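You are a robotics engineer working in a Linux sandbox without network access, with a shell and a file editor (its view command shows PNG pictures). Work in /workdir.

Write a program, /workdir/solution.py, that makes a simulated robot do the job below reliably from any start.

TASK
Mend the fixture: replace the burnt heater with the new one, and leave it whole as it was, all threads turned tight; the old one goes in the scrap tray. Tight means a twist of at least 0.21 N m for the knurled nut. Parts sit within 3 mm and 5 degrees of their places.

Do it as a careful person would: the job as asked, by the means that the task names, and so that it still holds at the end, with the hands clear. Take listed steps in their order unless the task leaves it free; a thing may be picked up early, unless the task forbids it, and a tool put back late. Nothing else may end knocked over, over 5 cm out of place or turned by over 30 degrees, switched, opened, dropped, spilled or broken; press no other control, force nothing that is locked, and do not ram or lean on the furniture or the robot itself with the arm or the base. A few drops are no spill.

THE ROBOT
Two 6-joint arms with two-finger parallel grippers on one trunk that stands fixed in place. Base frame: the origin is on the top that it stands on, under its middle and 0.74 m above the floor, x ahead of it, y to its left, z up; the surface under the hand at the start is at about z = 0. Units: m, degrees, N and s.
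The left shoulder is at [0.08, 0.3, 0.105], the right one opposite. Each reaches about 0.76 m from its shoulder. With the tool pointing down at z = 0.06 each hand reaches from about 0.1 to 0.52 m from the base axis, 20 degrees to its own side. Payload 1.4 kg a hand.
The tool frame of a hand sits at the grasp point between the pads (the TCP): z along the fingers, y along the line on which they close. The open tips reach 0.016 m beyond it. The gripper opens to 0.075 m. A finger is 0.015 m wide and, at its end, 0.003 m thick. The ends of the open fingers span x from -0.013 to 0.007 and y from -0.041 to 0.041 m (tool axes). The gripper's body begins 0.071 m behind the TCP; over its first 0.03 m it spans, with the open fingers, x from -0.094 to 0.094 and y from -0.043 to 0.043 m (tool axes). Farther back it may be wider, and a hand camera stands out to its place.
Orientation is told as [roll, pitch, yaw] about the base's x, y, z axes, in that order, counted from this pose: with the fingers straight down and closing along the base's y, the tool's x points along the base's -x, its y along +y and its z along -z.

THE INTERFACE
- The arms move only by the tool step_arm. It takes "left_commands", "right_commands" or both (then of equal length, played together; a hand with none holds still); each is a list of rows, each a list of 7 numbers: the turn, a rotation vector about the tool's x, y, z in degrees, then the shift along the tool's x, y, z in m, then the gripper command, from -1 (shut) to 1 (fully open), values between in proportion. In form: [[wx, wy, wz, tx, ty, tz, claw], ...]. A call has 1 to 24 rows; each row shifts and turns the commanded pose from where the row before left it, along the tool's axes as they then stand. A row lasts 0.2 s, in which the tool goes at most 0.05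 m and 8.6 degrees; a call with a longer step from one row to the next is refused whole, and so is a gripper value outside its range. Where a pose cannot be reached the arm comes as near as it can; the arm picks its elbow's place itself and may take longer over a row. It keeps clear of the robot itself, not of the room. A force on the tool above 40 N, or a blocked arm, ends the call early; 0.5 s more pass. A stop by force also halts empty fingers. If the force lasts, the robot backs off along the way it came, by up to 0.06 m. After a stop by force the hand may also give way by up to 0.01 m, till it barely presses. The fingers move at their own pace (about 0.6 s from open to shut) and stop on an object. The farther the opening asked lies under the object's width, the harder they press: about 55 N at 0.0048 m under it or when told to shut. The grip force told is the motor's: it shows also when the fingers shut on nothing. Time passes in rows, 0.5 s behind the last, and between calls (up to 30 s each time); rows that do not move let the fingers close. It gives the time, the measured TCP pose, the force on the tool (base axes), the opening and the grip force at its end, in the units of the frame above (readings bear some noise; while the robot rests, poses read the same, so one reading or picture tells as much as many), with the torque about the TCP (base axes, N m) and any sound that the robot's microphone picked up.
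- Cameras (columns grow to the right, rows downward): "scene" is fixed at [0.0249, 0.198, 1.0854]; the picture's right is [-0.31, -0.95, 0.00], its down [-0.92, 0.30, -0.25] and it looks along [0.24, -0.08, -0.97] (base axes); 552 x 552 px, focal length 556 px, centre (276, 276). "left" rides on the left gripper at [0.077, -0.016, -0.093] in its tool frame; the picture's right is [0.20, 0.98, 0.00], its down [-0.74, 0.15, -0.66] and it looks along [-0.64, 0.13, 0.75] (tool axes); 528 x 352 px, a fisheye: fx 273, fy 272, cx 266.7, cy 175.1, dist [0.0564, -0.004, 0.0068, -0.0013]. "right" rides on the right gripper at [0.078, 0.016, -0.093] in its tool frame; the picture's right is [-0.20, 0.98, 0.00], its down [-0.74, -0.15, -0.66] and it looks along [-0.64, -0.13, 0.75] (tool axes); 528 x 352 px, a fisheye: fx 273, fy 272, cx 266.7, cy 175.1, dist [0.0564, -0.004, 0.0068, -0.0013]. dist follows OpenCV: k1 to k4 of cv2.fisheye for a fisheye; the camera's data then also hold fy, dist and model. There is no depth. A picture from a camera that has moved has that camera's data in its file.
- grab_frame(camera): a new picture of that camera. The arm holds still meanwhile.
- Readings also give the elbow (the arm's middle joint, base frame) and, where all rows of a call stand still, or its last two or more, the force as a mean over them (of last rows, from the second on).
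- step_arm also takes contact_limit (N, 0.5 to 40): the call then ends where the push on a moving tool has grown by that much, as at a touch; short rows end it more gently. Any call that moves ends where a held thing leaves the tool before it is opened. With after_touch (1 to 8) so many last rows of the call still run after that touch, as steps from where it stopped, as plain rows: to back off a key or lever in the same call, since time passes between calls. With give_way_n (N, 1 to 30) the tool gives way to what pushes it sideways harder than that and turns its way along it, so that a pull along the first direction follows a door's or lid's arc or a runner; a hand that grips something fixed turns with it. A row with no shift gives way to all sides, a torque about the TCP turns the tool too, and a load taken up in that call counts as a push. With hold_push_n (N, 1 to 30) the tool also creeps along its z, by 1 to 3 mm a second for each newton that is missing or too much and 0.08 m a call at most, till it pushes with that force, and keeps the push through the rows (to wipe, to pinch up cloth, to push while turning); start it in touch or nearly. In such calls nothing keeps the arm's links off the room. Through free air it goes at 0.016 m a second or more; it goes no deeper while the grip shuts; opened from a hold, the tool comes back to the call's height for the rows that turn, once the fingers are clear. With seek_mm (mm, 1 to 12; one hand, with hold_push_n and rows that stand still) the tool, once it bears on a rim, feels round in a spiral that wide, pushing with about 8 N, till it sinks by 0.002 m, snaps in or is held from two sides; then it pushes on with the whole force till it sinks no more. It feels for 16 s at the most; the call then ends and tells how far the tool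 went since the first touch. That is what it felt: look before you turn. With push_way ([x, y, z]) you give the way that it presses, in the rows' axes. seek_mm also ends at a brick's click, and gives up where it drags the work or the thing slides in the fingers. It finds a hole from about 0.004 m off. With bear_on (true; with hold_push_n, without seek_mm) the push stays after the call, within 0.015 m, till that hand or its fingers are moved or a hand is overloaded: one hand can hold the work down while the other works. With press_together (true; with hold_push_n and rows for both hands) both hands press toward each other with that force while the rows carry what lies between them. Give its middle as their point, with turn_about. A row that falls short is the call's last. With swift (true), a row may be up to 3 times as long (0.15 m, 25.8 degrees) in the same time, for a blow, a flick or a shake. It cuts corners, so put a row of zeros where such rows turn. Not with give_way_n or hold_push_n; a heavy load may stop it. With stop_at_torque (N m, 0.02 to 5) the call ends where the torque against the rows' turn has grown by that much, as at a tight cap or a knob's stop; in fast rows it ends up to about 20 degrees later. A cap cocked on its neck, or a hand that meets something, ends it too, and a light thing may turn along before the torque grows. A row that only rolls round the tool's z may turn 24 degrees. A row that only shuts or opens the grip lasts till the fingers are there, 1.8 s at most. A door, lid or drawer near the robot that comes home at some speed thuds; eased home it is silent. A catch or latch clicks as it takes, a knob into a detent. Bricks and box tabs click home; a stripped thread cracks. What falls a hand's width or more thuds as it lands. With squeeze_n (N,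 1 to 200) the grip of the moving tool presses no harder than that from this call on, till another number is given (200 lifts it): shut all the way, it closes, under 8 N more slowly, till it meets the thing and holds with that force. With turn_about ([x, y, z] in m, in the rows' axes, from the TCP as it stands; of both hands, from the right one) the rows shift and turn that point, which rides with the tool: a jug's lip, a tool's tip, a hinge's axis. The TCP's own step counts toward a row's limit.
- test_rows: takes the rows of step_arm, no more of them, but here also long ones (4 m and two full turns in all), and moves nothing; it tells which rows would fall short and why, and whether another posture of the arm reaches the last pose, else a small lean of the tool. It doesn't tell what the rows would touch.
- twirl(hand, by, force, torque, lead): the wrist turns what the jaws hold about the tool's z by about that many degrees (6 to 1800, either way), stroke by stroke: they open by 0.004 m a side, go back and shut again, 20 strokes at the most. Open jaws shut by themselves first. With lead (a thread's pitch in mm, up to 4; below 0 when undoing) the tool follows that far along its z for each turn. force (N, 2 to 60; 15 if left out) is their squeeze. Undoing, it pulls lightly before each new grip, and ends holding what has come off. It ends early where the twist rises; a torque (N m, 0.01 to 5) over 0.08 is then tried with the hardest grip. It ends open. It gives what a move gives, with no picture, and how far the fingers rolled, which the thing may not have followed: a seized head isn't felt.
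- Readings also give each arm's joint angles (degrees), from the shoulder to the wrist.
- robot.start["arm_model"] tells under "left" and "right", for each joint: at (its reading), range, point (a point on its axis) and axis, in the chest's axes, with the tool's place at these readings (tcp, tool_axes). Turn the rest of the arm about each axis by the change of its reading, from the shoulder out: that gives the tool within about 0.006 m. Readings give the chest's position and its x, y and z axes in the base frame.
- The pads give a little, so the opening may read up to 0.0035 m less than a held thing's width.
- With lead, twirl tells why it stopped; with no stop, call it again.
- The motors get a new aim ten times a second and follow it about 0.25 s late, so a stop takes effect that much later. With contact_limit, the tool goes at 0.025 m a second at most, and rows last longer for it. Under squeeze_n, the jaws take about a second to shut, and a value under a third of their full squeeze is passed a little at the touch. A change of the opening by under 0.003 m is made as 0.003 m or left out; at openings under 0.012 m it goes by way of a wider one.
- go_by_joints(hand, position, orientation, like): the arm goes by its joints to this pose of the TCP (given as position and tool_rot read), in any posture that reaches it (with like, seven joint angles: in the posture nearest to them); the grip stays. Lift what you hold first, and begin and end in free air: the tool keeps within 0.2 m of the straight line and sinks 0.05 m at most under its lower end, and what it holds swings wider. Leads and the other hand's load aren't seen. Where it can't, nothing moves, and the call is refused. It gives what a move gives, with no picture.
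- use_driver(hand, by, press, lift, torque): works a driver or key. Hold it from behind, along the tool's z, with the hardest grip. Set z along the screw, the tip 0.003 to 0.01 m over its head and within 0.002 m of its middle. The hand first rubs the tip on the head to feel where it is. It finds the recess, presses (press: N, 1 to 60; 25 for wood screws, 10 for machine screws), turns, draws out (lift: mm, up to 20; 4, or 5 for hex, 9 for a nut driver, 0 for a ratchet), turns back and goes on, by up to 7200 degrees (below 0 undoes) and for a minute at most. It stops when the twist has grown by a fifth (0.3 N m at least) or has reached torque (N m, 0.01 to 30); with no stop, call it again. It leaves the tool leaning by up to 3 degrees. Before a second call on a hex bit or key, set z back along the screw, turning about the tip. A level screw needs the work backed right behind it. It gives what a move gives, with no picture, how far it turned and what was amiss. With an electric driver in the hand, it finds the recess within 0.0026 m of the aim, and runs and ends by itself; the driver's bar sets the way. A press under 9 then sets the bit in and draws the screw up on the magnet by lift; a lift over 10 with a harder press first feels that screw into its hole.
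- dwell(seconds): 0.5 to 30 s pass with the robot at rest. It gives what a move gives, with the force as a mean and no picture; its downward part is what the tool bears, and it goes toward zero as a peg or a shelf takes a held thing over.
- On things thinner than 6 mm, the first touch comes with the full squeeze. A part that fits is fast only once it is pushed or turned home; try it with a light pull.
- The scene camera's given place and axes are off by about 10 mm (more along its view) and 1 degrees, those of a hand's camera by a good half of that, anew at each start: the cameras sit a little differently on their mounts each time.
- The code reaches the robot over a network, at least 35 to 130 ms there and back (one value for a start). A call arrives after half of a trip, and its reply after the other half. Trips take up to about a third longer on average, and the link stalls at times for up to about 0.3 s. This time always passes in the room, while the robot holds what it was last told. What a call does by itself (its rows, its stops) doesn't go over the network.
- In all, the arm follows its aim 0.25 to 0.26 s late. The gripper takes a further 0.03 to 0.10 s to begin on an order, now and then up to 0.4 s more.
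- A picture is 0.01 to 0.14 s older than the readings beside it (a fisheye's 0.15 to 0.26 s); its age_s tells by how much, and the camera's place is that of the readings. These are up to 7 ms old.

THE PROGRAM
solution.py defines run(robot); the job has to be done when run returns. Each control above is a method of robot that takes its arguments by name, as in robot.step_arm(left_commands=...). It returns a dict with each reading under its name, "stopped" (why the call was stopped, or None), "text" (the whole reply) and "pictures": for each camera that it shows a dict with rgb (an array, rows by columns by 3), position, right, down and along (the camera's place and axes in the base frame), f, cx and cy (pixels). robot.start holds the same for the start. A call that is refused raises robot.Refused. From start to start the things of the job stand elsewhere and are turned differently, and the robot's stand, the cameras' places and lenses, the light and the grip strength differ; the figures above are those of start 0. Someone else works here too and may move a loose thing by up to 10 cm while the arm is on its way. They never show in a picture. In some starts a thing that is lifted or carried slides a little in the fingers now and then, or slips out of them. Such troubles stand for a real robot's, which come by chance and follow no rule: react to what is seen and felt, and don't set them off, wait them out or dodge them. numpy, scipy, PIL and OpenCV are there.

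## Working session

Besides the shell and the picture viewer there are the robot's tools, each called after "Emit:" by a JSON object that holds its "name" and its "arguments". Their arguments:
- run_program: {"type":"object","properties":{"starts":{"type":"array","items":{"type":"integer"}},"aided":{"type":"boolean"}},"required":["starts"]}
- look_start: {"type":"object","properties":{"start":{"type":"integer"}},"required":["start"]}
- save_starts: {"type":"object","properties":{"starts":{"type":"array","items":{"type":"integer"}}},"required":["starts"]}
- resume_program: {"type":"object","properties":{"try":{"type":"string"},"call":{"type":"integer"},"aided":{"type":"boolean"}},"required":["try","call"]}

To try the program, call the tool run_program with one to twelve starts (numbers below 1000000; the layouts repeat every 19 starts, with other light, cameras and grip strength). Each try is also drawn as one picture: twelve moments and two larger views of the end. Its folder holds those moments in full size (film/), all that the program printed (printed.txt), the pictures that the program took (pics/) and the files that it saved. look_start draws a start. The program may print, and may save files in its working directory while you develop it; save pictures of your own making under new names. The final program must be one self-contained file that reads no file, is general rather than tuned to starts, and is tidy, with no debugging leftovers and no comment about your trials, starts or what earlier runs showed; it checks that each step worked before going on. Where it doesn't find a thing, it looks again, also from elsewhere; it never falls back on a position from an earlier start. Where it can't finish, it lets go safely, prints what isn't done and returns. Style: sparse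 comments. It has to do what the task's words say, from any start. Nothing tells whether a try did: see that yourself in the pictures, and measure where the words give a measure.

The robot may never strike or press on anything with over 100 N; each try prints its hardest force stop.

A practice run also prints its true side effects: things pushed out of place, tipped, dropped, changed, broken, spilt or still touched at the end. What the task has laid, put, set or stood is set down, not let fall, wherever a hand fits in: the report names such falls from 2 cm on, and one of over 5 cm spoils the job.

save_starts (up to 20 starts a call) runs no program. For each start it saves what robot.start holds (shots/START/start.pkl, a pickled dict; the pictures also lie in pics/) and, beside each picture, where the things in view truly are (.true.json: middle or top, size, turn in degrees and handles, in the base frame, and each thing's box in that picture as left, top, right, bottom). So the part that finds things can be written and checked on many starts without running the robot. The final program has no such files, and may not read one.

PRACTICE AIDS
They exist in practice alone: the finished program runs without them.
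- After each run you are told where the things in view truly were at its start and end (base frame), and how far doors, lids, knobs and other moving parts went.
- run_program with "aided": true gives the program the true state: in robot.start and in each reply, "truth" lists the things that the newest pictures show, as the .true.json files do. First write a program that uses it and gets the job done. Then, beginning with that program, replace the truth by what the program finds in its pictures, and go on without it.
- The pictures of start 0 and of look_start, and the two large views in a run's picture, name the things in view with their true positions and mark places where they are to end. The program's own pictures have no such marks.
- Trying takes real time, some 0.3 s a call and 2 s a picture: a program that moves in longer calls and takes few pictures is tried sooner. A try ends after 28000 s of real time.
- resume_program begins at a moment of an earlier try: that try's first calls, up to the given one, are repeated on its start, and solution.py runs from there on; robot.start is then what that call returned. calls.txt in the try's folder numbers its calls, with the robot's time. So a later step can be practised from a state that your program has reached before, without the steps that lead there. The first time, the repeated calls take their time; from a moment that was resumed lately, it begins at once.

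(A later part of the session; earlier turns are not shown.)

```bash
cd /workdir && ls && wc -l src/*.py && cat src/geo.py src/arm.py
```

```text
B.pkl
D.pkl
G.pkl
H.pkl
ana1.py
build.py
bundle.py
dev.py
devtop.py
exp1.py
exp2.py
exp3.py
exp4.py
exp5.py
fing.pkl
fing2.pkl
fit2.py
fit3.py
fit4.py
fit5.py
fit6.py
kin.py
mont.py
old
pics
runs
shots
solution.py
src
start0
sub.py
t.py
tband.py
tband2.py
tcalls.py
terr.py
tfind.py
tgather.py
thold.py
tmoved.py
tnull.py
troom.py
tstat.py
tview.py
tzoom.py
v
views.pkl
views2.pkl
  267 src/arm.py
   77 src/belief.py
  218 src/cell.py
   43 src/find.py
  341 src/geo.py
  344 src/job.py
   15 src/main.py
   74 src/parts.py
   88 src/room.py
 1467 total
import itertools

import cv2
import numpy as np
from scipy.spatial import ConvexHull
from scipy.spatial.transform import Rotation

MM = 0.001
DEG = np.pi / 180
UP = np.array([0.0, 0.0, 1.0])
FLIP = np.diag([-1.0, 1.0, -1.0, 1.0])
norm = np.linalg.norm


class Mishap(Exception):
    """A step went wrong and may be tried again."""


class Trouble(Exception):
    """The job can't go on."""


# Geometry


def turn(vector):
    return cv2.Rodrigues(np.asarray(vector, float))[0]


def turn_of(matrix):
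    return Rotation.from_matrix(matrix[:3, :3]).as_rotvec()


def pose(place=(0, 0, 0), axes=None, yaw=0.0):
    T = np.eye(4)
    T[:3, :3] = turn(UP * yaw) if axes is None else Rotation.from_matrix(axes).as_matrix()
    T[:3, 3] = place
    return T


def inv(T):
    back = np.eye(4)
    back[:3, :3] = T[:3, :3].T
    back[:3, 3] = -T[:3, :3].T @ T[:3, 3]
    return back


def apply(T, points):
    return np.asarray(points, float) @ T[:3, :3].T + T[:3, 3]


def nudge(change):
    T = np.eye(4)
    T[:3, :3] = turn(change[3:])
    T[:3, 3] = change[:3]
    return T


def nudge_of(T):
    return np.r_[T[:3, 3], turn_of(T)]


def rigid_sway(lever):
    """How a point moves with a nudge about an origin that lies lever away."""
    return np.block([[np.eye(3), np.cross(np.eye(3), lever).T], [np.zeros((3, 3)), np.eye(3)]])


def raised(T, height):
    return pose(UP * height) @ T


def at_height(T, z):
    return raised(T, z - T[2, 3])


def yaw_of(T):
    return np.arctan2(-T[0, 1], T[1, 1])


def wrap(angle, period=2 * np.pi):
    return (angle + period / 2) % period - period / 2


def spread(shift, tilt):
    return np.diag(np.r_[np.ones(3) * shift * MM, np.ones(3) * tilt * DEG] ** 2)


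def lattice(*axes):
    return np.stack(np.meshgrid(*axes, indexing="ij"), -1).reshape(-1, len(axes))


class Shape:
    """Edge points, with the faces that meet there, and the convex solids that can hide them."""

    def __init__(self, edges=(), solids=()):
        self.edges = np.array(edges, float).reshape(-1, 13)
        self.points, self.steps, self.face_a, self.face_b = np.split(self.edges[:, :12], 4, 1)
        self.rounded = self.edges[:, 12] > 0
        self.solids = list(solids)

    def __add__(self, other):
        return Shape(np.r_[self.edges, other.edges], self.solids + other.solids)

    def moved(self, T):
        R = T[:3, :3].T
        edges = np.c_[apply(T, self.points), self.steps @ R, self.face_a @ R, self.face_b @ R, self.rounded]
        return Shape(edges, [(normals @ R, offsets + normals @ R @ T[:3, 3]) for normals, offsets in self.solids])

    def bulk(self, grow=0.0):
        return Shape([], [(normals, offsets + grow) for normals, offsets in self.solids])

    def depth(self, view, rays):
        """How far along each ray from the camera the shape begins; view is its pose in the camera's frame."""
        origin, local = inv(view)[:3, 3], rays @ view[:3, :3]
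        nearest = np.full(len(rays), np.inf)
        for normals, offsets in self.solids:
            along = normals @ local.T
            t = (offsets - 0.2 * MM - normals @ origin)[:, None] / np.where(np.abs(along) < 1e-12, 1e-12, along)
            enter = np.where(along < 0, t, 0).max(0)
            leave = np.where(along >= 0, t, np.inf).min(0)
            nearest = np.minimum(nearest, np.where(enter < leave, enter, np.inf))
        return nearest

    def showing(self, picture, view, screen):
        """Indices of the edge points that show; screen holds what else may hide them, in the camera's frame."""
        sight = inv(view)[:3, 3] - self.points
        a, b = (sight * self.face_a).sum(1) > 0, (sight * self.face_b).sum(1) > 0
        points = apply(view, self.points)
        index = np.flatnonzero(np.where(self.rounded, a != b, a | b) & (points[:, 2] > 0.01) & picture.inside(picture.project(points)))
        index = index[self.depth(view, points[index]) > 1]
        return index[screen.depth(np.eye(4), points[index]) > 1]


def line(a, b, face_a, face_b, rounded=False):
    a, b = np.array(a) * MM, np.array(b) * MM
    n = max(1, round(norm(b - a) / (1.5 * MM)))
    return [np.r_[a + (b - a) * (i + 0.5) / n, (b - a) / n, face_a, face_b, rounded] for i in range(n)]


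def prism(corners, low, high, edges="tbs"):
    """An upright prism in mm; edges names those to look for: top, bottom, sides."""
    corners = np.asarray(corners, float)
    sides = np.roll(corners, -1, 0) - corners
    out = np.c_[sides[:, 1], -sides[:, 0], np.zeros(len(sides))] / norm(sides, axis=1)[:, None]
    rows = []
    for i, (a, b) in enumerate(zip(corners, corners + sides)):
        if "t" in edges:
            rows += line([*a, high], [*b, high], UP, out[i])
        if "b" in edges:
            rows += line([*a, low], [*b, low], -UP, out[i])
        if "s" in edges:
            rows += line([*a, low], [*a, high], out[i - 1], out[i], len(corners) > 4)
    return Shape(rows, [(np.r_[out, [UP, -UP]], np.r_[(out[:, :2] * corners).sum(1), high, -low] * MM)])


def oblong(length, width, x=0, y=0):
    return np.array([[-1, -1], [1, -1], [1, 1], [-1, 1]]) * [length / 2, width / 2] + [x, y]


def circle(diameter, x=0):
    sides = 24 if diameter > 15 else 12
    angles = np.arange(sides) * 2 * np.pi / sides
    return np.c_[np.cos(angles), np.sin(angles)] * diameter / (1 + np.cos(np.pi / sides)) + [x, 0]


def mark(corners, z):
    """An outline on a top face."""
    return Shape([row for a, b in zip(corners, np.roll(corners, -1, 0)) for row in line([*a, z], [*b, z], UP, UP)])


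def hull(corners):
    planes = np.unique(ConvexHull(np.array(corners) * MM).equations.round(7), axis=0)
    return Shape([], [(planes[:, :3], -planes[:, 3])])


# Pictures


def colours(rgb):
    """Masks of the colours that matter, judged against the green of the table."""
    light = np.log(cv2.GaussianBlur(rgb, (0, 0), 0.6) + 8)
    red, blue, level = light[..., 0] - light[..., 1], light[..., 2] - light[..., 1], light.mean(2)
    green = (red < -0.1) & (blue < -0.03) & (level > 3.2)
    r, b, usual = (np.median(x[green]) if green.mean() > 0.02 else other for x, other in ((red, -0.28), (blue, -0.24), (level, 4.5)))
    table = (red < 0.4 * r) & (blue < 0.3 * b) & (level > usual - 1.1)
    return {
        "table": table,
        "bare": cv2.erode(cv2.medianBlur(table.astype(np.uint8), 5), np.ones((3, 3), np.uint8)) > 0,
        "blue": (blue > b + 0.35) & (red < -0.15),
        "red": red > 0.55,
        "copper": (red > 0.04) & (red < 0.9) & (level > usual - 0.9),
        "dark": ~table & (level < usual - 0.15),
        "grey": ~table & (red < 0.4) & (blue < 0.25),
    }


class Picture:
    def __init__(self, data):
        self.rgb = data["rgb"]
        self.pose = pose(data["position"], np.c_[data["right"], data["down"], data["along"]])
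        self.focal = np.array([data["f"], data.get("fy", data["f"])])
        self.centre = np.array([data["cx"], data["cy"]]) - 0.5
        self.dist = data["dist"] if data.get("model") == "fisheye" else None
        self.size = np.array(self.rgb.shape[1::-1])
        self.soft = cv2.GaussianBlur(self.rgb.astype(np.float32), (0, 0), 0.5)
        self.slope = [cv2.Scharr(self.soft, -1, *d) / 32 for d in ((1, 0), (0, 1))]
        self.level = cv2.GaussianBlur(self.soft.mean(2), (0, 0), 2) + 30
        self.fields, self.colours = {}, colours(self.soft)

    def bend(self, angle):
        a, k = angle * angle, self.dist
        return angle * (1 + a * (k[0] + a * (k[1] + a * (k[2] + a * k[3]))))

    def project(self, points):
        xy, z = points[..., :2], points[..., 2:]
        if self.dist is None:
            return xy / np.maximum(z, 1e-3) * self.focal + self.centre
        r = np.hypot(xy[..., :1], xy[..., 1:]) + 1e-12
        return xy / r * self.bend(np.minimum(np.arctan2(r, z), 1.6)) * self.focal + self.centre

    def inside(self, pixels, margin=3):
        return ((pixels > margin) & (pixels < self.size - 1 - margin)).all(-1)

    def nearest(self, pixels):
        at = np.clip(np.rint(pixels), 0, self.size - 1).astype(int)
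        return at[..., 1], at[..., 0]

    def shows(self, colour, points):
        pixels = self.project(points)
        return self.colours[colour][self.nearest(pixels)] & self.inside(pixels, 0)

    def sample(self, image, pixels):
        p = pixels.astype(np.float32)
        return cv2.remap(image, p[..., 0], p[..., 1], cv2.INTER_LINEAR, borderMode=cv2.BORDER_REPLICATE)

    def outline(self, points, steps):
        """Pixels, normals and weights of edge points given in the camera's frame."""
        pixels = self.project(points)
        way = self.project(points + steps) - pixels
        length = np.hypot(way[..., 0], way[..., 1]) + 1e-9
        return pixels, way[..., ::-1] * [1, -1] / length[..., None], np.minimum(length, 4) / 4

    def field(self, reach):
        """Edge strength for eight directions, smeared over some pixels."""
        if reach not in self.fields:
            gx, gy = self.slope
            xx, xy, yy = (cv2.GaussianBlur((a * b).sum(2), (0, 0), 0.8) for a, b in ((gx, gx), (gx, gy), (gy, gy)))
            angle = 0.5 * np.arctan2(2 * xy, xx - yy)
            contrast = np.maximum(np.hypot(xx - yy, 2 * xy) ** 0.5 - 1.5, 0) / self.level
            strength = contrast**2 / (contrast**2 + 0.08**2)
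            disc = cv2.getStructuringElement(cv2.MORPH_ELLIPSE, (reach // 2 * 2 + 1,) * 2)
            layers = [cv2.dilate(strength * np.cos(angle - k * np.pi / 8) ** 16, disc) for k in range(8)]
            layers = np.array([cv2.GaussianBlur(layer, (0, 0), reach / 2.5) for layer in layers])
            self.fields[reach] = layers - 0.6 * layers.mean(0)
        return self.fields[reach]

    def support(self, points, steps, reach):
        """How well each of many sets of edge points lies on edges."""
        pixels, normals, _ = self.outline(points, steps)
        way = np.rint(np.arctan2(normals[..., 1], normals[..., 0]) * 8 / np.pi).astype(int) % 8
        return np.where(self.inside(pixels), self.field(reach)[(way, *self.nearest(pixels))], 0.1).mean(-1)

    def edges_near(self, pixels, normals, reach):
        """Offsets and strengths (0 to 1) of the best few edges across each point."""
        spots = pixels[:, None] + np.arange(-reach - 1, reach + 2)[:, None] * normals[:, None]
        gx, gy = (self.sample(g, spots) for g in self.slope)
        nx, ny = normals[:, 0, None, None], normals[:, 1, None, None]
        across = norm(gx * nx + gy * ny, axis=2)
        along = norm(gx * ny - gy * nx, axis=2)
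        a, b, c = across[:, :-2], across[:, 1:-1], across[:, 2:]
        contrast = (np.maximum(across - 1.5 * along - 1, 0) / self.sample(self.level, spots))[:, 1:-1]
        strength = np.where((b >= a) & (b > c) & self.inside(spots[:, 1:-1], 1), contrast**2 / (contrast**2 + 0.07**2), 0)
        offsets = np.arange(-reach, reach + 1) + np.clip((a - c) / np.minimum(2 * (a + c - 2 * b), -1e-6), -0.5, 0.5)
        best = np.argsort(-strength, 1)[:, :5]
        return np.take_along_axis(offsets, best, 1), np.take_along_axis(strength, best, 1)


class Fit:
    """A shape's edges fitted to one or more pictures, each given as (picture, shape, screen).

    guess is the expected pose in the camera's frame, slack its covariance as a nudge;
    found is the share that shows of the edges which fix the shape along its x, or along its y if that is less.
    """

    def __init__(self, sights, guess, slack, view, reaches):
        self.view, self.found, self.length, self.info = view, 0.0, 0.0, np.zeros((6, 6))
        prior = np.linalg.inv(slack)
        for reach in reaches:
            parts = [part for part in (self.measure(*sight, reach) for sight in sights) if part]
            if not parts:
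                return
            J, offsets, strength, weight = map(np.concatenate, zip(*parts))
            off = nudge_of(inv(guess) @ self.view)
            change = np.zeros(6)
            for width in np.geomspace(reach / 2, max(0.6, reach / 6), 6):
                match = strength * np.exp(-0.5 * ((offsets - (J @ change)[:, None]) / width) ** 2)
                share = match / (match.sum(1, keepdims=True) + 0.15) * weight[:, None] / (3 * width**2)
                info = J.T @ (J * share.sum(1)[:, None])
                change = np.linalg.solve(info + prior, J.T @ (share * offsets).sum(1) - prior @ off)
            self.view = self.view @ nudge(change)
        found = (strength * np.exp(-0.5 * (offsets - (J @ change)[:, None]) ** 2)).max(1)
        bearing = weight[:, None] * (J[:, :2] ** 2 / (J[:, :3] ** 2).sum(1, keepdims=True) + 0.02)
        self.length, self.found, self.info = weight.sum(), min(found @ bearing / bearing.sum(0)), info

    def measure(self, picture, shape, screen, reach):
        index = shape.showing(picture, self.view, screen)
        if len(index) < 8:
            return None
        axes, local = self.view[:3, :3].T, shape.points[index]
        points = apply(self.view, local)
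        pixels, normals, weight = picture.outline(points, shape.steps[index] @ axes)
        pull = np.stack([((picture.project(points + 1e-5 * axis) - pixels) * normals).sum(1) for axis in axes], 1) / 1e-5
        return np.c_[pull, np.cross(local, pull)], *picture.edges_near(pixels, normals, reach), weight


def match(sights, guess, slack):
    """The best fit among poses drawn from the slack, narrowing down in rounds."""
    random = np.random.default_rng(0)
    sets = []
    for picture, shape, screen in sights:
        index = shape.showing(picture, guess, screen)
        if len(index) >= 8:
            index = random.permutation(index)[: 160 // len(sights)]
            sets.append((picture, shape.points[index], shape.steps[index]))
    fits = [Fit(sights, guess, slack, guess, (4, 3, 2))]
    if not sets:
        return fits[0]
    root = np.linalg.cholesky(slack)
    picture, points, _ = sets[0]
    moved = [picture.project(apply(guess @ nudge(change), points)) - picture.project(apply(guess, points)) for change in root.T]
    stray = np.sqrt(np.square(moved).sum(0).mean())
    draws = random.normal(size=(int(np.clip(6 * stray**2, 200, 4000)), 6)) * 1.2
    for reach in (r for r in (9, 5, 3) if r < 2 * stray):
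        changes = draws @ root.T
        axes = (guess[:3, :3] @ Rotation.from_rotvec(changes[:, 3:]).as_matrix()).transpose(0, 2, 1)
        places = apply(guess, changes[:, None, :3])
        score = np.mean([p.support(points @ axes + places, steps @ axes, reach) for p, points, steps in sets], 0)
        best = draws[np.argsort(0.002 * (draws**2).sum(1) - score)[:12]]
        fits.append(Fit(sights, guess, slack, guess @ nudge(root @ best[0]), (reach, 3, 2)))
        draws = np.r_[best, np.repeat(best, 50, 0) + random.normal(size=(600, 6)) * min(0.6, 0.6 * reach / stray)]
    return max(fits, key=lambda fit: fit.found * fit.length**0.5)
# Arms

TRAVEL = 0.16
WIDEST = 0.075
LIMIT_MARGIN = 1.7 * DEG
FRICTION = np.array([0.3, 0.2, 0.92, 0.68, 0.7, 0.52]) * DEG
SAG = np.array([0, -0.17, -0.15, 0, 0, 0]) * DEG
BACKLASH = np.array([0.18, 0.05, 0.04, 0.1, 0.13, 0.09]) * DEG
JERK = 0.12 * DEG
SUBSETS = [list(s) for n in range(1, 7) for s in itertools.combinations(range(6), n)]


def fingers(gap, eye_y):
    """The fingers' outline and bulk in the tool's frame, for a camera at that y."""
    shape = prism(oblong(76, 130, -31), -120, -57, "")
    for side in (-1, 1):
        def spot(x, y, z):
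            return [x, side * (y + gap / MM / 2), z]

        near = [1, 0, 0]
        edges = line(spot(5.6, 3.2, 14.7), spot(5.6, 7.4, -9.2), near, near) + line(spot(5.6, 8.5, -12.4), spot(5.6, 22.9, -47.3), near, near)
        if gap / 2 - side * eye_y > 0.012:
            edges += line(spot(-9.8, -0.2, 11.9), spot(-44.6, 1.8, -27.4), near, near) + line(spot(4.9, 0.3, 16.4), spot(-7.2, -0.3, 14.2), near, near)
        shape += Shape(edges)
        slices = [[spot(x, y, z) for x in (5.6, far) for y in (0, out)] for z, far, out in ((16, -8, 3), (-10.5, -29, 7.7), (-49, -63, 23.7), (-90, -63, 25))]
        shape += hull(slices[0] + slices[1]) + hull(slices[1] + slices[2] + slices[3])
    return shape


class Arm:
    """Moves one arm in joint space, making up for its friction and for the errors of its readings."""

    def __init__(self, robot, side):
        start = robot.start
        model = start["arm_model"][side]
        chest = pose(start["chest position"], np.transpose(start["chest axes"]))
        self.robot, self.name = robot, side
        self.used = [i for i, axis in enumerate(model["axis"]) if norm(axis) > 0.5]
        self.zero = np.array(model["at"])[self.used] * DEG
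        self.low, self.high = np.array(model["range"])[self.used].T * DEG + [[LIMIT_MARGIN], [-LIMIT_MARGIN]]
        self.pivots = apply(chest, model["point"])[self.used]
        axes = np.array(model["axis"])[self.used] @ chest[:3, :3].T
        self.axes = axes / norm(axes, axis=1)[:, None]
        self.rest = chest @ pose(model["tcp"], np.transpose(model["tool_axes"]))
        self.base = self.pivots[0, :2]
        self.offset, self.drift, self.stand, self.wrist = np.zeros(6), np.zeros(6), np.eye(4), np.eye(4)
        self.q, self.moved = self.zero, np.zeros(6)
        self.motor = self.aim = self.q
        self.stickiness, self.last_way = np.full(6, 0.92), np.zeros(6)
        self.opening, self.gap, self.twist = WIDEST, start[side + "_finger_gap"], 0.0
        self.mount = self.told_mount = inv(self.rest) @ Picture(start["pictures"][side]).pose
        self.load, self.ready, self.out = None, False, False
        self.inward = -np.sign(self.base[1])
        self.corridor = np.clip(self.polar(self.rest)[1] - 0.07, 0.175, 0.27)

    def chain(self, q):
        """The tool's pose, and each joint's pivot and axis."""
        T, pivots, axes = np.eye(4), [], []
        for pivot, axis, angle in zip(self.pivots, self.axes, q - self.zero):
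            pivots.append(T[:3, :3] @ pivot + T[:3, 3])
            axes.append(T[:3, :3] @ axis)
            R = turn(axis * angle)
            T[:3, 3] += T[:3, :3] @ (pivot - R @ pivot)
            T[:3, :3] = T[:3, :3] @ R
        return T @ self.rest, np.array(pivots), np.array(axes)

    def invert(self, goal, q, low=-np.inf, high=np.inf):
        """Joint angles for a pose of the chain; at a joint's limit the tool leans."""
        weight = np.array([1, 1, 1, 0.01, 0.01, 0.01])
        for _ in range(40):
            T, pivots, axes = self.chain(q)
            miss = weight * np.r_[goal[:3, 3] - T[:3, 3], turn_of(goal @ inv(T))]
            J = (weight * np.c_[np.cross(axes, T[:3, 3] - pivots), axes]).T
            step, free = np.zeros(6), np.ones(6, bool)
            for _ in range(3):
                A = J[:, free]
                step[free] = np.linalg.solve(A.T @ A + 1e-7 * np.eye(free.sum()), A.T @ (miss - J[:, ~free] @ step[~free]))
                step *= min(1, 0.3 / max(np.abs(step).max(), 1e-9))
                allowed = np.clip(q + step, low, high) - q
                blocked = np.abs(allowed - step) > 1e-9
                step, free = allowed, free & ~blocked
                if not blocked.any() or not free.any():
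                    break
            q = q + step
            if np.abs(step).max() < 1e-5:
                break
        return q

    def solve(self, goal, q):
        """Joint readings for a true pose."""
        error = self.offset + self.drift
        return self.invert(inv(self.stand) @ goal @ inv(self.wrist), q + error, self.low + error, self.high + error) - error

    def tool(self, q=None):
        return self.stand @ self.chain((self.q if q is None else q) + self.offset + self.drift)[0] @ self.wrist

    def lean(self, goal):
        """By what angle the tool would miss an upright pose."""
        bearing, distance, z, roll = self.polar(goal)
        q = self.zero
        for share in (0.5, 1):
            q = self.solve(self.upright(bearing * share, distance, z, roll * share), q)
        shift, spin = np.split(nudge_of(inv(goal) @ self.tool(q)), 2)
        return norm(spin) + norm(shift) / 0.05

    def camera(self):
        return self.tool() @ self.mount

    def sway(self, point):
        """How a point that rides on the camera moves with each unknown."""
        T, pivots, axes = self.chain(self.q + self.offset + self.drift)
        axes = axes @ self.stand[:3, :3].T
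        joints = np.c_[np.cross(axes, point - apply(self.stand, pivots)), axes].T
        return np.c_[joints, joints, rigid_sway(point - [*self.base, 0]), np.r_[(self.stand @ T)[:3, :3], np.zeros((3, 3))]]

    def correct(self, change):
        offset, drift, stand, wrist = np.split(change, [6, 12, 18])
        foot = pose([*self.base, 0])
        self.offset, self.drift = self.offset + offset, self.drift + drift
        self.stand, self.wrist = foot @ nudge(stand) @ inv(foot) @ self.stand, self.wrist @ pose(wrist)

    def polar(self, T):
        """Bearing and distance from the arm's base, height, and the tool's yaw from that bearing."""
        x, y = T[:2, 3] - self.base
        bearing = np.arctan2(y, x)
        return np.array([bearing, np.hypot(x, y), T[2, 3], wrap(yaw_of(T) - bearing)])

    def upright(self, bearing, distance, z, roll):
        return pose([*(self.base + distance * np.array([np.cos(bearing), np.sin(bearing)])), z], yaw=bearing + roll) @ FLIP

    def note(self, told, seed):
        """Takes in a reading of the tool's pose; each link trails its motor by the backlash."""
        self.motor = self.invert(told, seed)
        q = np.clip(self.q, self.motor - BACKLASH, self.motor + BACKLASH)
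        self.moved, self.q = self.moved + np.abs(q - self.q), q

    def band(self, q):
        """How far each joint's aim has to lead its motor before that moves."""
        return self.stickiness * (FRICTION + np.eye(6)[1] * 2.9 * DEG * self.polar(self.chain(q)[0])[1])

    def send(self, aims, hold=2, swift=False):
        """Plays joint aims as rows."""
        rows, last, claw = [], self.chain(self.aim)[0], 2 * self.opening / WIDEST - 1
        for aim in aims:
            T = self.chain(aim)[0]
            shift, spin = np.split(nudge_of(inv(last) @ T), 2)
            n = int(max(norm(spin) / ((20 if swift else 8.3) * DEG), norm(shift) / 0.048)) + 1
            rows += [np.r_[spin / n / DEG, shift / n @ turn(spin * i / n), claw] for i in range(n)]
            last, self.aim, self.last_way = T, aim, np.zeros(6)
        rows += [np.r_[np.zeros(6), claw]] * hold
        for chunk in np.array_split(np.array(rows), (len(rows) + 23) // 24):
            reply = self.robot.step_arm(**{self.name + "_commands": chunk.tolist()}, swift=swift)
            axes = Rotation.from_euler("xyz", reply[self.name + "_tool_rot"], degrees=True).as_matrix()
            self.note(pose(reply[self.name + "_position"], axes) @ FLIP, np.array(reply[self.name + "_joint angles"])[self.used] * DEG)
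            self.gap, self.twist = reply[self.name + "_finger_gap"], reply[self.name + "_torque"][2]
            if reply["stopped"] or "out of reach" in reply["text"]:
                self.aim = self.motor
                raise Mishap(reply["stopped"] or "out of reach")

    def follow(self, path, free=True, gentle=False, swift=False):
        """Follows joint angles. In free air, where the motors come to rest tells their friction and where their aim is."""
        before, lag_before, way_before = self.motor, self.aim - self.motor - SAG, self.last_way
        anchor, aim, way, aims = self.q, self.aim, np.zeros(6), []
        for q in path:
            moves = np.abs(q - anchor) > 0.06 * DEG
            now = np.where(moves, np.sign(q - anchor), way)
            self.q, way = np.where(now != way, anchor, self.q), now
            lead = way * (self.band(q) + BACKLASH) + SAG
            if gentle and not aims:
                aims.append(np.where(moves, anchor + lead, aim))
            aim, anchor = np.where(moves, q + lead, aim), np.where(moves, q, anchor)
            aims.append(aim)
        self.send(aims, swift=swift)
        if free:
            band, lag = self.band(self.q), self.aim - self.motor - SAG
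            slid = (way != 0) & (np.abs(self.motor - before) > 0.08 * DEG)
            if norm(self.motor - before) < 3 * DEG:
                ratio = np.clip(way * (lag - lag_before) / (2 * band), 0.7, 1.3)
                self.stickiness = np.clip(self.stickiness * np.where(slid & (way == -way_before), ratio**0.2, 1), 0.6, 1.4)
            self.last_way, most = way * slid, 0.25 * DEG + 0.1 * norm(self.motor - before)
            self.aim = self.aim + np.clip(np.where(slid, 0.7 * (way * band - lag), np.clip(lag, -1.2 * band, 1.2 * band) - lag), -most, most)

    def trace(self, goals):
        path = [self.q]
        for goal in goals:
            path.append(self.solve(goal, path[-1]))
        return path[1:]

    def move(self, goal, step=0.025, free=True):
        """Goes in a straight line, slowing at the end."""
        start = self.tool()
        change = nudge_of(inv(start) @ goal)
        n = int(max(norm(change[:3]) / step, norm(change[3:]) / (7.5 * DEG))) + 1
        shares = [*np.arange(1, n) / n, 1 - 0.3 / n, 1]
        self.follow(self.trace(start @ nudge(change * s) for s in shares), free, gentle=step < 0.015)

    def swing(self, goal):
        """Goes round the base to an upright pose, drawn in if the way is long."""
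        stops = [self.polar(self.tool()), self.polar(goal)]
        if abs(stops[1][0] - stops[0][0]) > 15 * DEG:
            stops[1:1] = [np.minimum(stop, [np.inf, self.corridor, np.inf, np.inf]) for stop in stops]
        path = stops[:1]
        for start, end in zip(stops, stops[1:]):
            bearing, distance, z, roll = end - start
            n = max(norm([bearing * end[1], distance, z]) / 0.035, abs(bearing + roll) / (7.8 * DEG), abs(roll) / (12 * DEG))
            path += list(np.linspace(start, end, int(np.ceil(n)) + 1)[1:])
        path.insert(-1, 0.3 * path[-2:][0] + 0.7 * path[-1])
        self.follow(self.trace(self.upright(*stop) for stop in path[1:]))

    def roll(self, place, roll, rise=0.0, free=True):
        """Turns the upright tool about the plumb line through a place."""
        start = self.polar(place)
        start[3] = self.polar(self.tool())[3]
        change = np.array([0, 0, rise, roll - start[3]])
        n = int(abs(change[3]) / (15 * DEG)) + 1
        shares = [0.3 / n, *np.arange(1, n) / n, 1 - 0.3 / n, 1]
        self.follow(self.trace(self.upright(*(start + change * s)) for s in shares), free, swift=True)

    def settle(self, goal, tolerance=0.3 * MM, weight=(1, 1, 0.5, 0.03, 0.03, 0.03)):
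        """Trims the pose with those joints whose jerks cost the least."""
        goal = self.tool(self.solve(goal, self.q))
        for _ in range(4):
            T = self.tool()
            miss = np.r_[goal[:3, 3] - T[:3, 3], turn_of(goal @ inv(T))] * weight
            J = self.sway(T[:3, 3])[:, :6] * np.array(weight)[:, None]
            jerks = (JERK * norm(J, axis=0)) ** 2
            best, least = None, miss @ miss - (0.1 * MM) ** 2
            for subset in SUBSETS:
                change = np.zeros(6)
                change[subset] = np.linalg.lstsq(J[:, subset], miss, rcond=None)[0]
                change = np.clip(self.q + change, np.minimum(self.low, self.q), np.maximum(self.high, self.q)) - self.q
                cost = norm(miss - J @ change) ** 2 + 0.5 * jerks[subset].sum()
                if cost < least:
                    best, least = change, cost
            if best is None or norm(miss) < tolerance:
                break
            self.follow([self.q + best], gentle=True)

    def relax(self):
        self.send([self.motor + SAG])

    def grip(self, opening):
        self.opening = min(opening, WIDEST)
        self.send([], hold=1)

    def holds(self, part):
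        return abs(self.gap - part.size[1]) < 0.004

    def grab(self):
        picture = Picture(self.robot.grab_frame(camera=self.name)["pictures"][self.name])
        self.note(picture.pose @ inv(self.told_mount), self.motor)
        return picture

    def find_mount(self):
        """Finds where the camera really sits from how it sees the fingers."""
        sights = []
        for opening in (0.015, 0.03, 0.055, WIDEST):
            self.grip(opening)
            sights.append((self.grab(), self.gap))
        mount = self.told_mount
        for slack in (spread(7, 0.6), spread(1.5, 0.6)):
            shapes = [(picture, Shape(fingers(gap, mount[1, 3]).edges), Shape()) for picture, gap in sights]
            fit = match(shapes, pose(inv(mount)[:3, 3], self.told_mount[:3, :3].T), slack)
            mount = inv(fit.view)
        if fit.found > 0.6:
            self.mount = mount
        return fit.found > 0.6
```

```bash
cd /workdir && cat src/cell.py
```

```text
# Seeing and going

TABLE = lattice(np.arange(0.02, 0.52, 0.004), np.arange(-0.72, 0.72, 0.004), [0])


class Cell:
    """The arms and cameras, and what they know of the things."""

    def __init__(self, robot):
        self.arms, self.scene = [Arm(robot, "left"), Arm(robot, "right")], Overview(robot)
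        self.belief, self.room = Belief(), Room()
        self.fixture, self.tray = make_fixture(), make_tray()
        self.nuts, self.bar, self.sink = [make_nut(post) for post in POSTS], make_bar(), make_sink()
        self.old, self.new = make_heater("burnt heater", "dark"), make_heater("new heater", "copper")
        self.seated, self.standing = [self.old, self.sink, self.bar, *self.nuts], []
        self.belief.reset(self.scene, SCENE_SPREAD)
        for arm in self.arms:
            self.belief.reset(arm, ARM_SPREAD)

    def other(self, arm):
        return self.arms[arm is self.arms[0]]

    def nearest(self, place):
        return min(self.arms, key=lambda arm: norm(arm.base - place[:2, 3]))

    def pose_of(self, part):
        return self.fixture.pose @ part.sits if part in self.seated else part.pose

    def shape_of(self, thing, without=None):
        parts = self.seated if thing is self.fixture else []
        return sum((part.shape.moved(part.sits) for part in parts if part is not without), thing.shape)

    def stand(self, thing, place, shift=4, angle=3):
        thing.pose = place
        self.belief.reset(thing, [shift * MM, shift * MM, angle * DEG])
        if thing not in self.standing:
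            self.standing.append(thing)

    def screen(self, eye, thing):
        """What may hide a thing, in the camera's frame."""
        others = [other for other in self.standing if other not in (thing, self.tray)]
        bulk = sum((self.shape_of(other, thing).bulk().moved(other.pose) for other in others), Shape()).moved(inv(eye.camera()))
        if eye in self.arms:
            bulk += fingers(eye.gap, eye.mount[1, 3]).bulk(MM).moved(inv(eye.mount))
            if eye.load not in (None, thing):
                bulk += eye.load.shape.bulk(2 * MM).moved(inv(eye.mount) @ eye.load.hold)
        return bulk

    def observe(self, eye, picture, thing):
        """Corrects the belief by a thing, if that shows about where it should."""
        guess, slack, _ = self.belief.expect(eye, thing)
        fit = match([(picture, self.shape_of(thing), self.screen(eye, thing))], guess, slack)
        if thing is self.fixture:
            seen = fit.found > 0.38 and fit.length > 60
        else:
            seen = fit.found > 0.34 and fit.length > 15 and picture.shows("bare", apply(fit.view, thing.core)).mean() < 0.07
        if seen:
            self.belief.update(eye, thing, fit)
        return seen

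    def haunts(self, thing, radius):
        """Where to look: a thing that has moved stands near its last place, on table that was bare before."""
        if thing.pose is None:
            return TABLE
        spots = TABLE[norm(TABLE - thing.pose[:3, 3], axis=1) < radius]
        free = self.room.seen_bare(spots) | (norm(spots - thing.pose[:3, 3], axis=1) < thing.size[1])
        for other in self.standing:
            if other not in (thing, self.tray):
                free &= (np.abs(apply(inv(other.pose), spots)) > other.size / 2 + 0.008)[:, :2].any(1)
        return spots[free]

    def discover(self, eye, picture, thing, radius):
        shape, screen = self.shape_of(thing), self.screen(eye, thing)
        like, place, fit = search(picture, eye.camera(), thing, shape, screen, self.haunts(thing, radius))
        if like < (0.38 if eye is self.scene else 0.44) or norm(place[:2, 3] - self.nearest(place).base) > 0.5:
            return False
        twist = 0 if thing.pose is None else yaw_of(thing.pose) - yaw_of(place)
        twist = pose(yaw=twist - wrap(twist, thing.period) if thing.period else twist)
        if thing is not self.fixture or thing.pose is None:
            self.stand(thing, place @ twist, 100, 20)
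        guess, slack, _ = self.belief.expect(eye, thing)
        self.belief.update(eye, thing, Fit([(picture, shape, screen)], guess, slack, fit.view @ twist, (2, 2)))
        return True

    def look(self, arm):
        self.belief.age(arm)
        picture = arm.grab()
        if arm.load:
            self.check_hold(arm, picture)
        picture.anchored = self.fixture in self.standing and self.observe(arm, picture, self.fixture)
        if picture.anchored or arm.ready:
            self.room.carve(picture, arm.camera())
        return picture

    def check_hold(self, arm, picture):
        """Measures how the load sits between the fingers, where it may slide and swivel."""
        part = arm.load
        if not arm.holds(part):
            raise Mishap(f"the {part.name} isn't held")
        sights = [(picture, part.shape, fingers(arm.gap, arm.mount[1, 3]).bulk(MM).moved(inv(arm.mount)))]
        guess, best = inv(arm.mount) @ part.hold, None
        pivot = rigid_sway(-UP * part.grasp)
        for shift, angle in ((1.5, 1.5), (6, 8)):
            slack = pivot @ np.diag(np.square([shift * MM, 0.3 * MM, shift * MM, 0.4 * DEG, angle * DEG, 0.4 * DEG])) @ pivot.T
            fit = match(sights, guess, slack)
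            if best is None or fit.found > best.found + 0.08:
                best = fit
        if best.found > 0.3:
            part.hold = arm.mount @ best.view
        return best

    def check_seat(self, arm, part):
        """Measures how a part sits on the fixture, and tells whether it shows there."""
        picture = self.look(arm)
        sights = [(picture, part.shape, self.screen(arm, part))]
        guess, best = inv(arm.camera()) @ self.pose_of(part), None
        for shift, rise, angle in ((1, 1, 0.7), (2, 5, 3)):
            tilt = angle if part.period else 0.3
            fit = match(sights, guess, np.diag(np.square([shift * MM, shift * MM, rise * MM, tilt * DEG, tilt * DEG, tilt * DEG])))
            if best is None or fit.found > best.found + 0.08:
                best = fit
        if best.found > 0.2:
            return inv(self.fixture.pose) @ arm.camera() @ best.view

    def sight(self, arm, thing):
        """Looks at a thing; a loose one that has been moved is looked for."""
        picture = self.look(arm)
        if thing in self.seated:
            if not picture.anchored and self.belief.vagueness(arm, self.fixture) > 3.5 * MM:
                raise Mishap("the fixture doesn't show")
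            return
        self.belief.doubt(thing, 2, 2)
        if not self.observe(arm, picture, thing):
            if not self.discover(arm, picture, thing, 0.13):
                self.hunt([thing], 0.16)
            raise Mishap(f"the {thing.name} wasn't where expected")

    def lookouts(self, last):
        """Pictures from one place after another, beginning over a thing's last place."""
        known = next((place for place in (last, self.fixture.pose) if place is not None), np.eye(4))
        first = self.nearest(known)
        if last is not None:
            arm = next((arm for arm in self.arms if arm.out and arm.polar(last)[1] < 0.46), first)
            bearing, distance = arm.polar(last)[:2]
            for roll in (0, 90, -90):
                self.travel(arm, arm.upright(bearing, np.clip(distance, 0.19, 0.33), TRAVEL, roll * DEG))
                yield arm, self.look(arm)
        yield self.scene, self.scene.grab()
        for arm in (first, self.other(first)):
            for bearing, roll in ((0, 0), (0, -50), (50, 0), (50, 50)):
                self.travel(arm, arm.upright(bearing * DEG * arm.inward, min(0.22, arm.corridor), TRAVEL, roll * DEG * arm.inward))
                yield arm, self.look(arm)
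                if roll == 0:
                    yield self.scene, self.scene.grab()

    def hunt(self, things, radius=None):
        for eye, picture in self.lookouts(things[0].pose):
            things = [thing for thing in things if not self.discover(eye, picture, thing, radius)]
            if not things:
                return
        raise Trouble("can't find the " + " or the ".join(thing.name for thing in things))

    def rise(self, arm):
        tool = arm.tool()
        if tool[2, 3] < TRAVEL - 0.012:
            arm.move(pose([*tool[:2, 3], TRAVEL], yaw=yaw_of(tool)) @ FLIP)

    def withdraw(self, arm):
        if arm.out:
            self.rise(arm)
            arm.swing(arm.upright(0, min(0.24, arm.corridor), TRAVEL, 0))
            arm.out = False

    def travel(self, arm, goal):
        """Goes to stand high over a pose, with the other arm out of the way."""
        self.withdraw(self.other(arm))
        arm.out = True
        self.rise(arm)
        arm.swing(at_height(goal, TRAVEL))

    def sight_in(self, arm):
        """Finds the errors of an arm's camera and joints."""
        for roll in (40, -40, 0):
            self.travel(arm, arm.upright(10 * DEG * arm.inward, min(0.23, arm.corridor), TRAVEL, roll * DEG * arm.inward))
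            if arm.find_mount():
                break
        else:
            raise Trouble(f"the {arm.name} camera doesn't see its fingers")
        views = 0
        for back, roll in ((0.04, 0), (0.03, 55), (0.03, -55), (0.1, 0), (0, 80), (0, -80)):
            bearing, distance = arm.polar(self.fixture.pose)[:2]
            self.travel(arm, arm.upright(bearing, np.clip(distance - back, 0.19, 0.33), TRAVEL, roll * DEG))
            picture = self.look(arm)
            views += picture.anchored or self.discover(arm, picture, self.fixture, 0.08)
            if views == 3:
                break
        if views < 2:
            raise Trouble(f"the {arm.name} camera doesn't find the fixture")
        arm.ready = True

    def survey(self):
        picture = self.scene.grab()
        if not self.discover(self.scene, picture, self.fixture, 0.08):
            self.hunt([self.fixture], 0.08)
        missing = [thing for thing in (self.tray, self.new) if not self.discover(self.scene, picture, thing, 0.08)]
        self.sight_in(self.nearest(self.fixture.pose))
        self.room.carve(picture, self.scene.camera())
        if missing:
            self.hunt(missing, 0.08)

    def review(self):
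        picture = self.scene.grab()
        self.observe(self.scene, picture, self.fixture)
        self.room.carve(picture, self.scene.camera())

    def chart(self, *ignored):
        things = [(thing, (self.shape_of(thing), thing.pose)) for thing in self.standing]
        self.room.chart([item for thing, item in things if thing not in ignored], [item for thing, item in things if thing in ignored])
```

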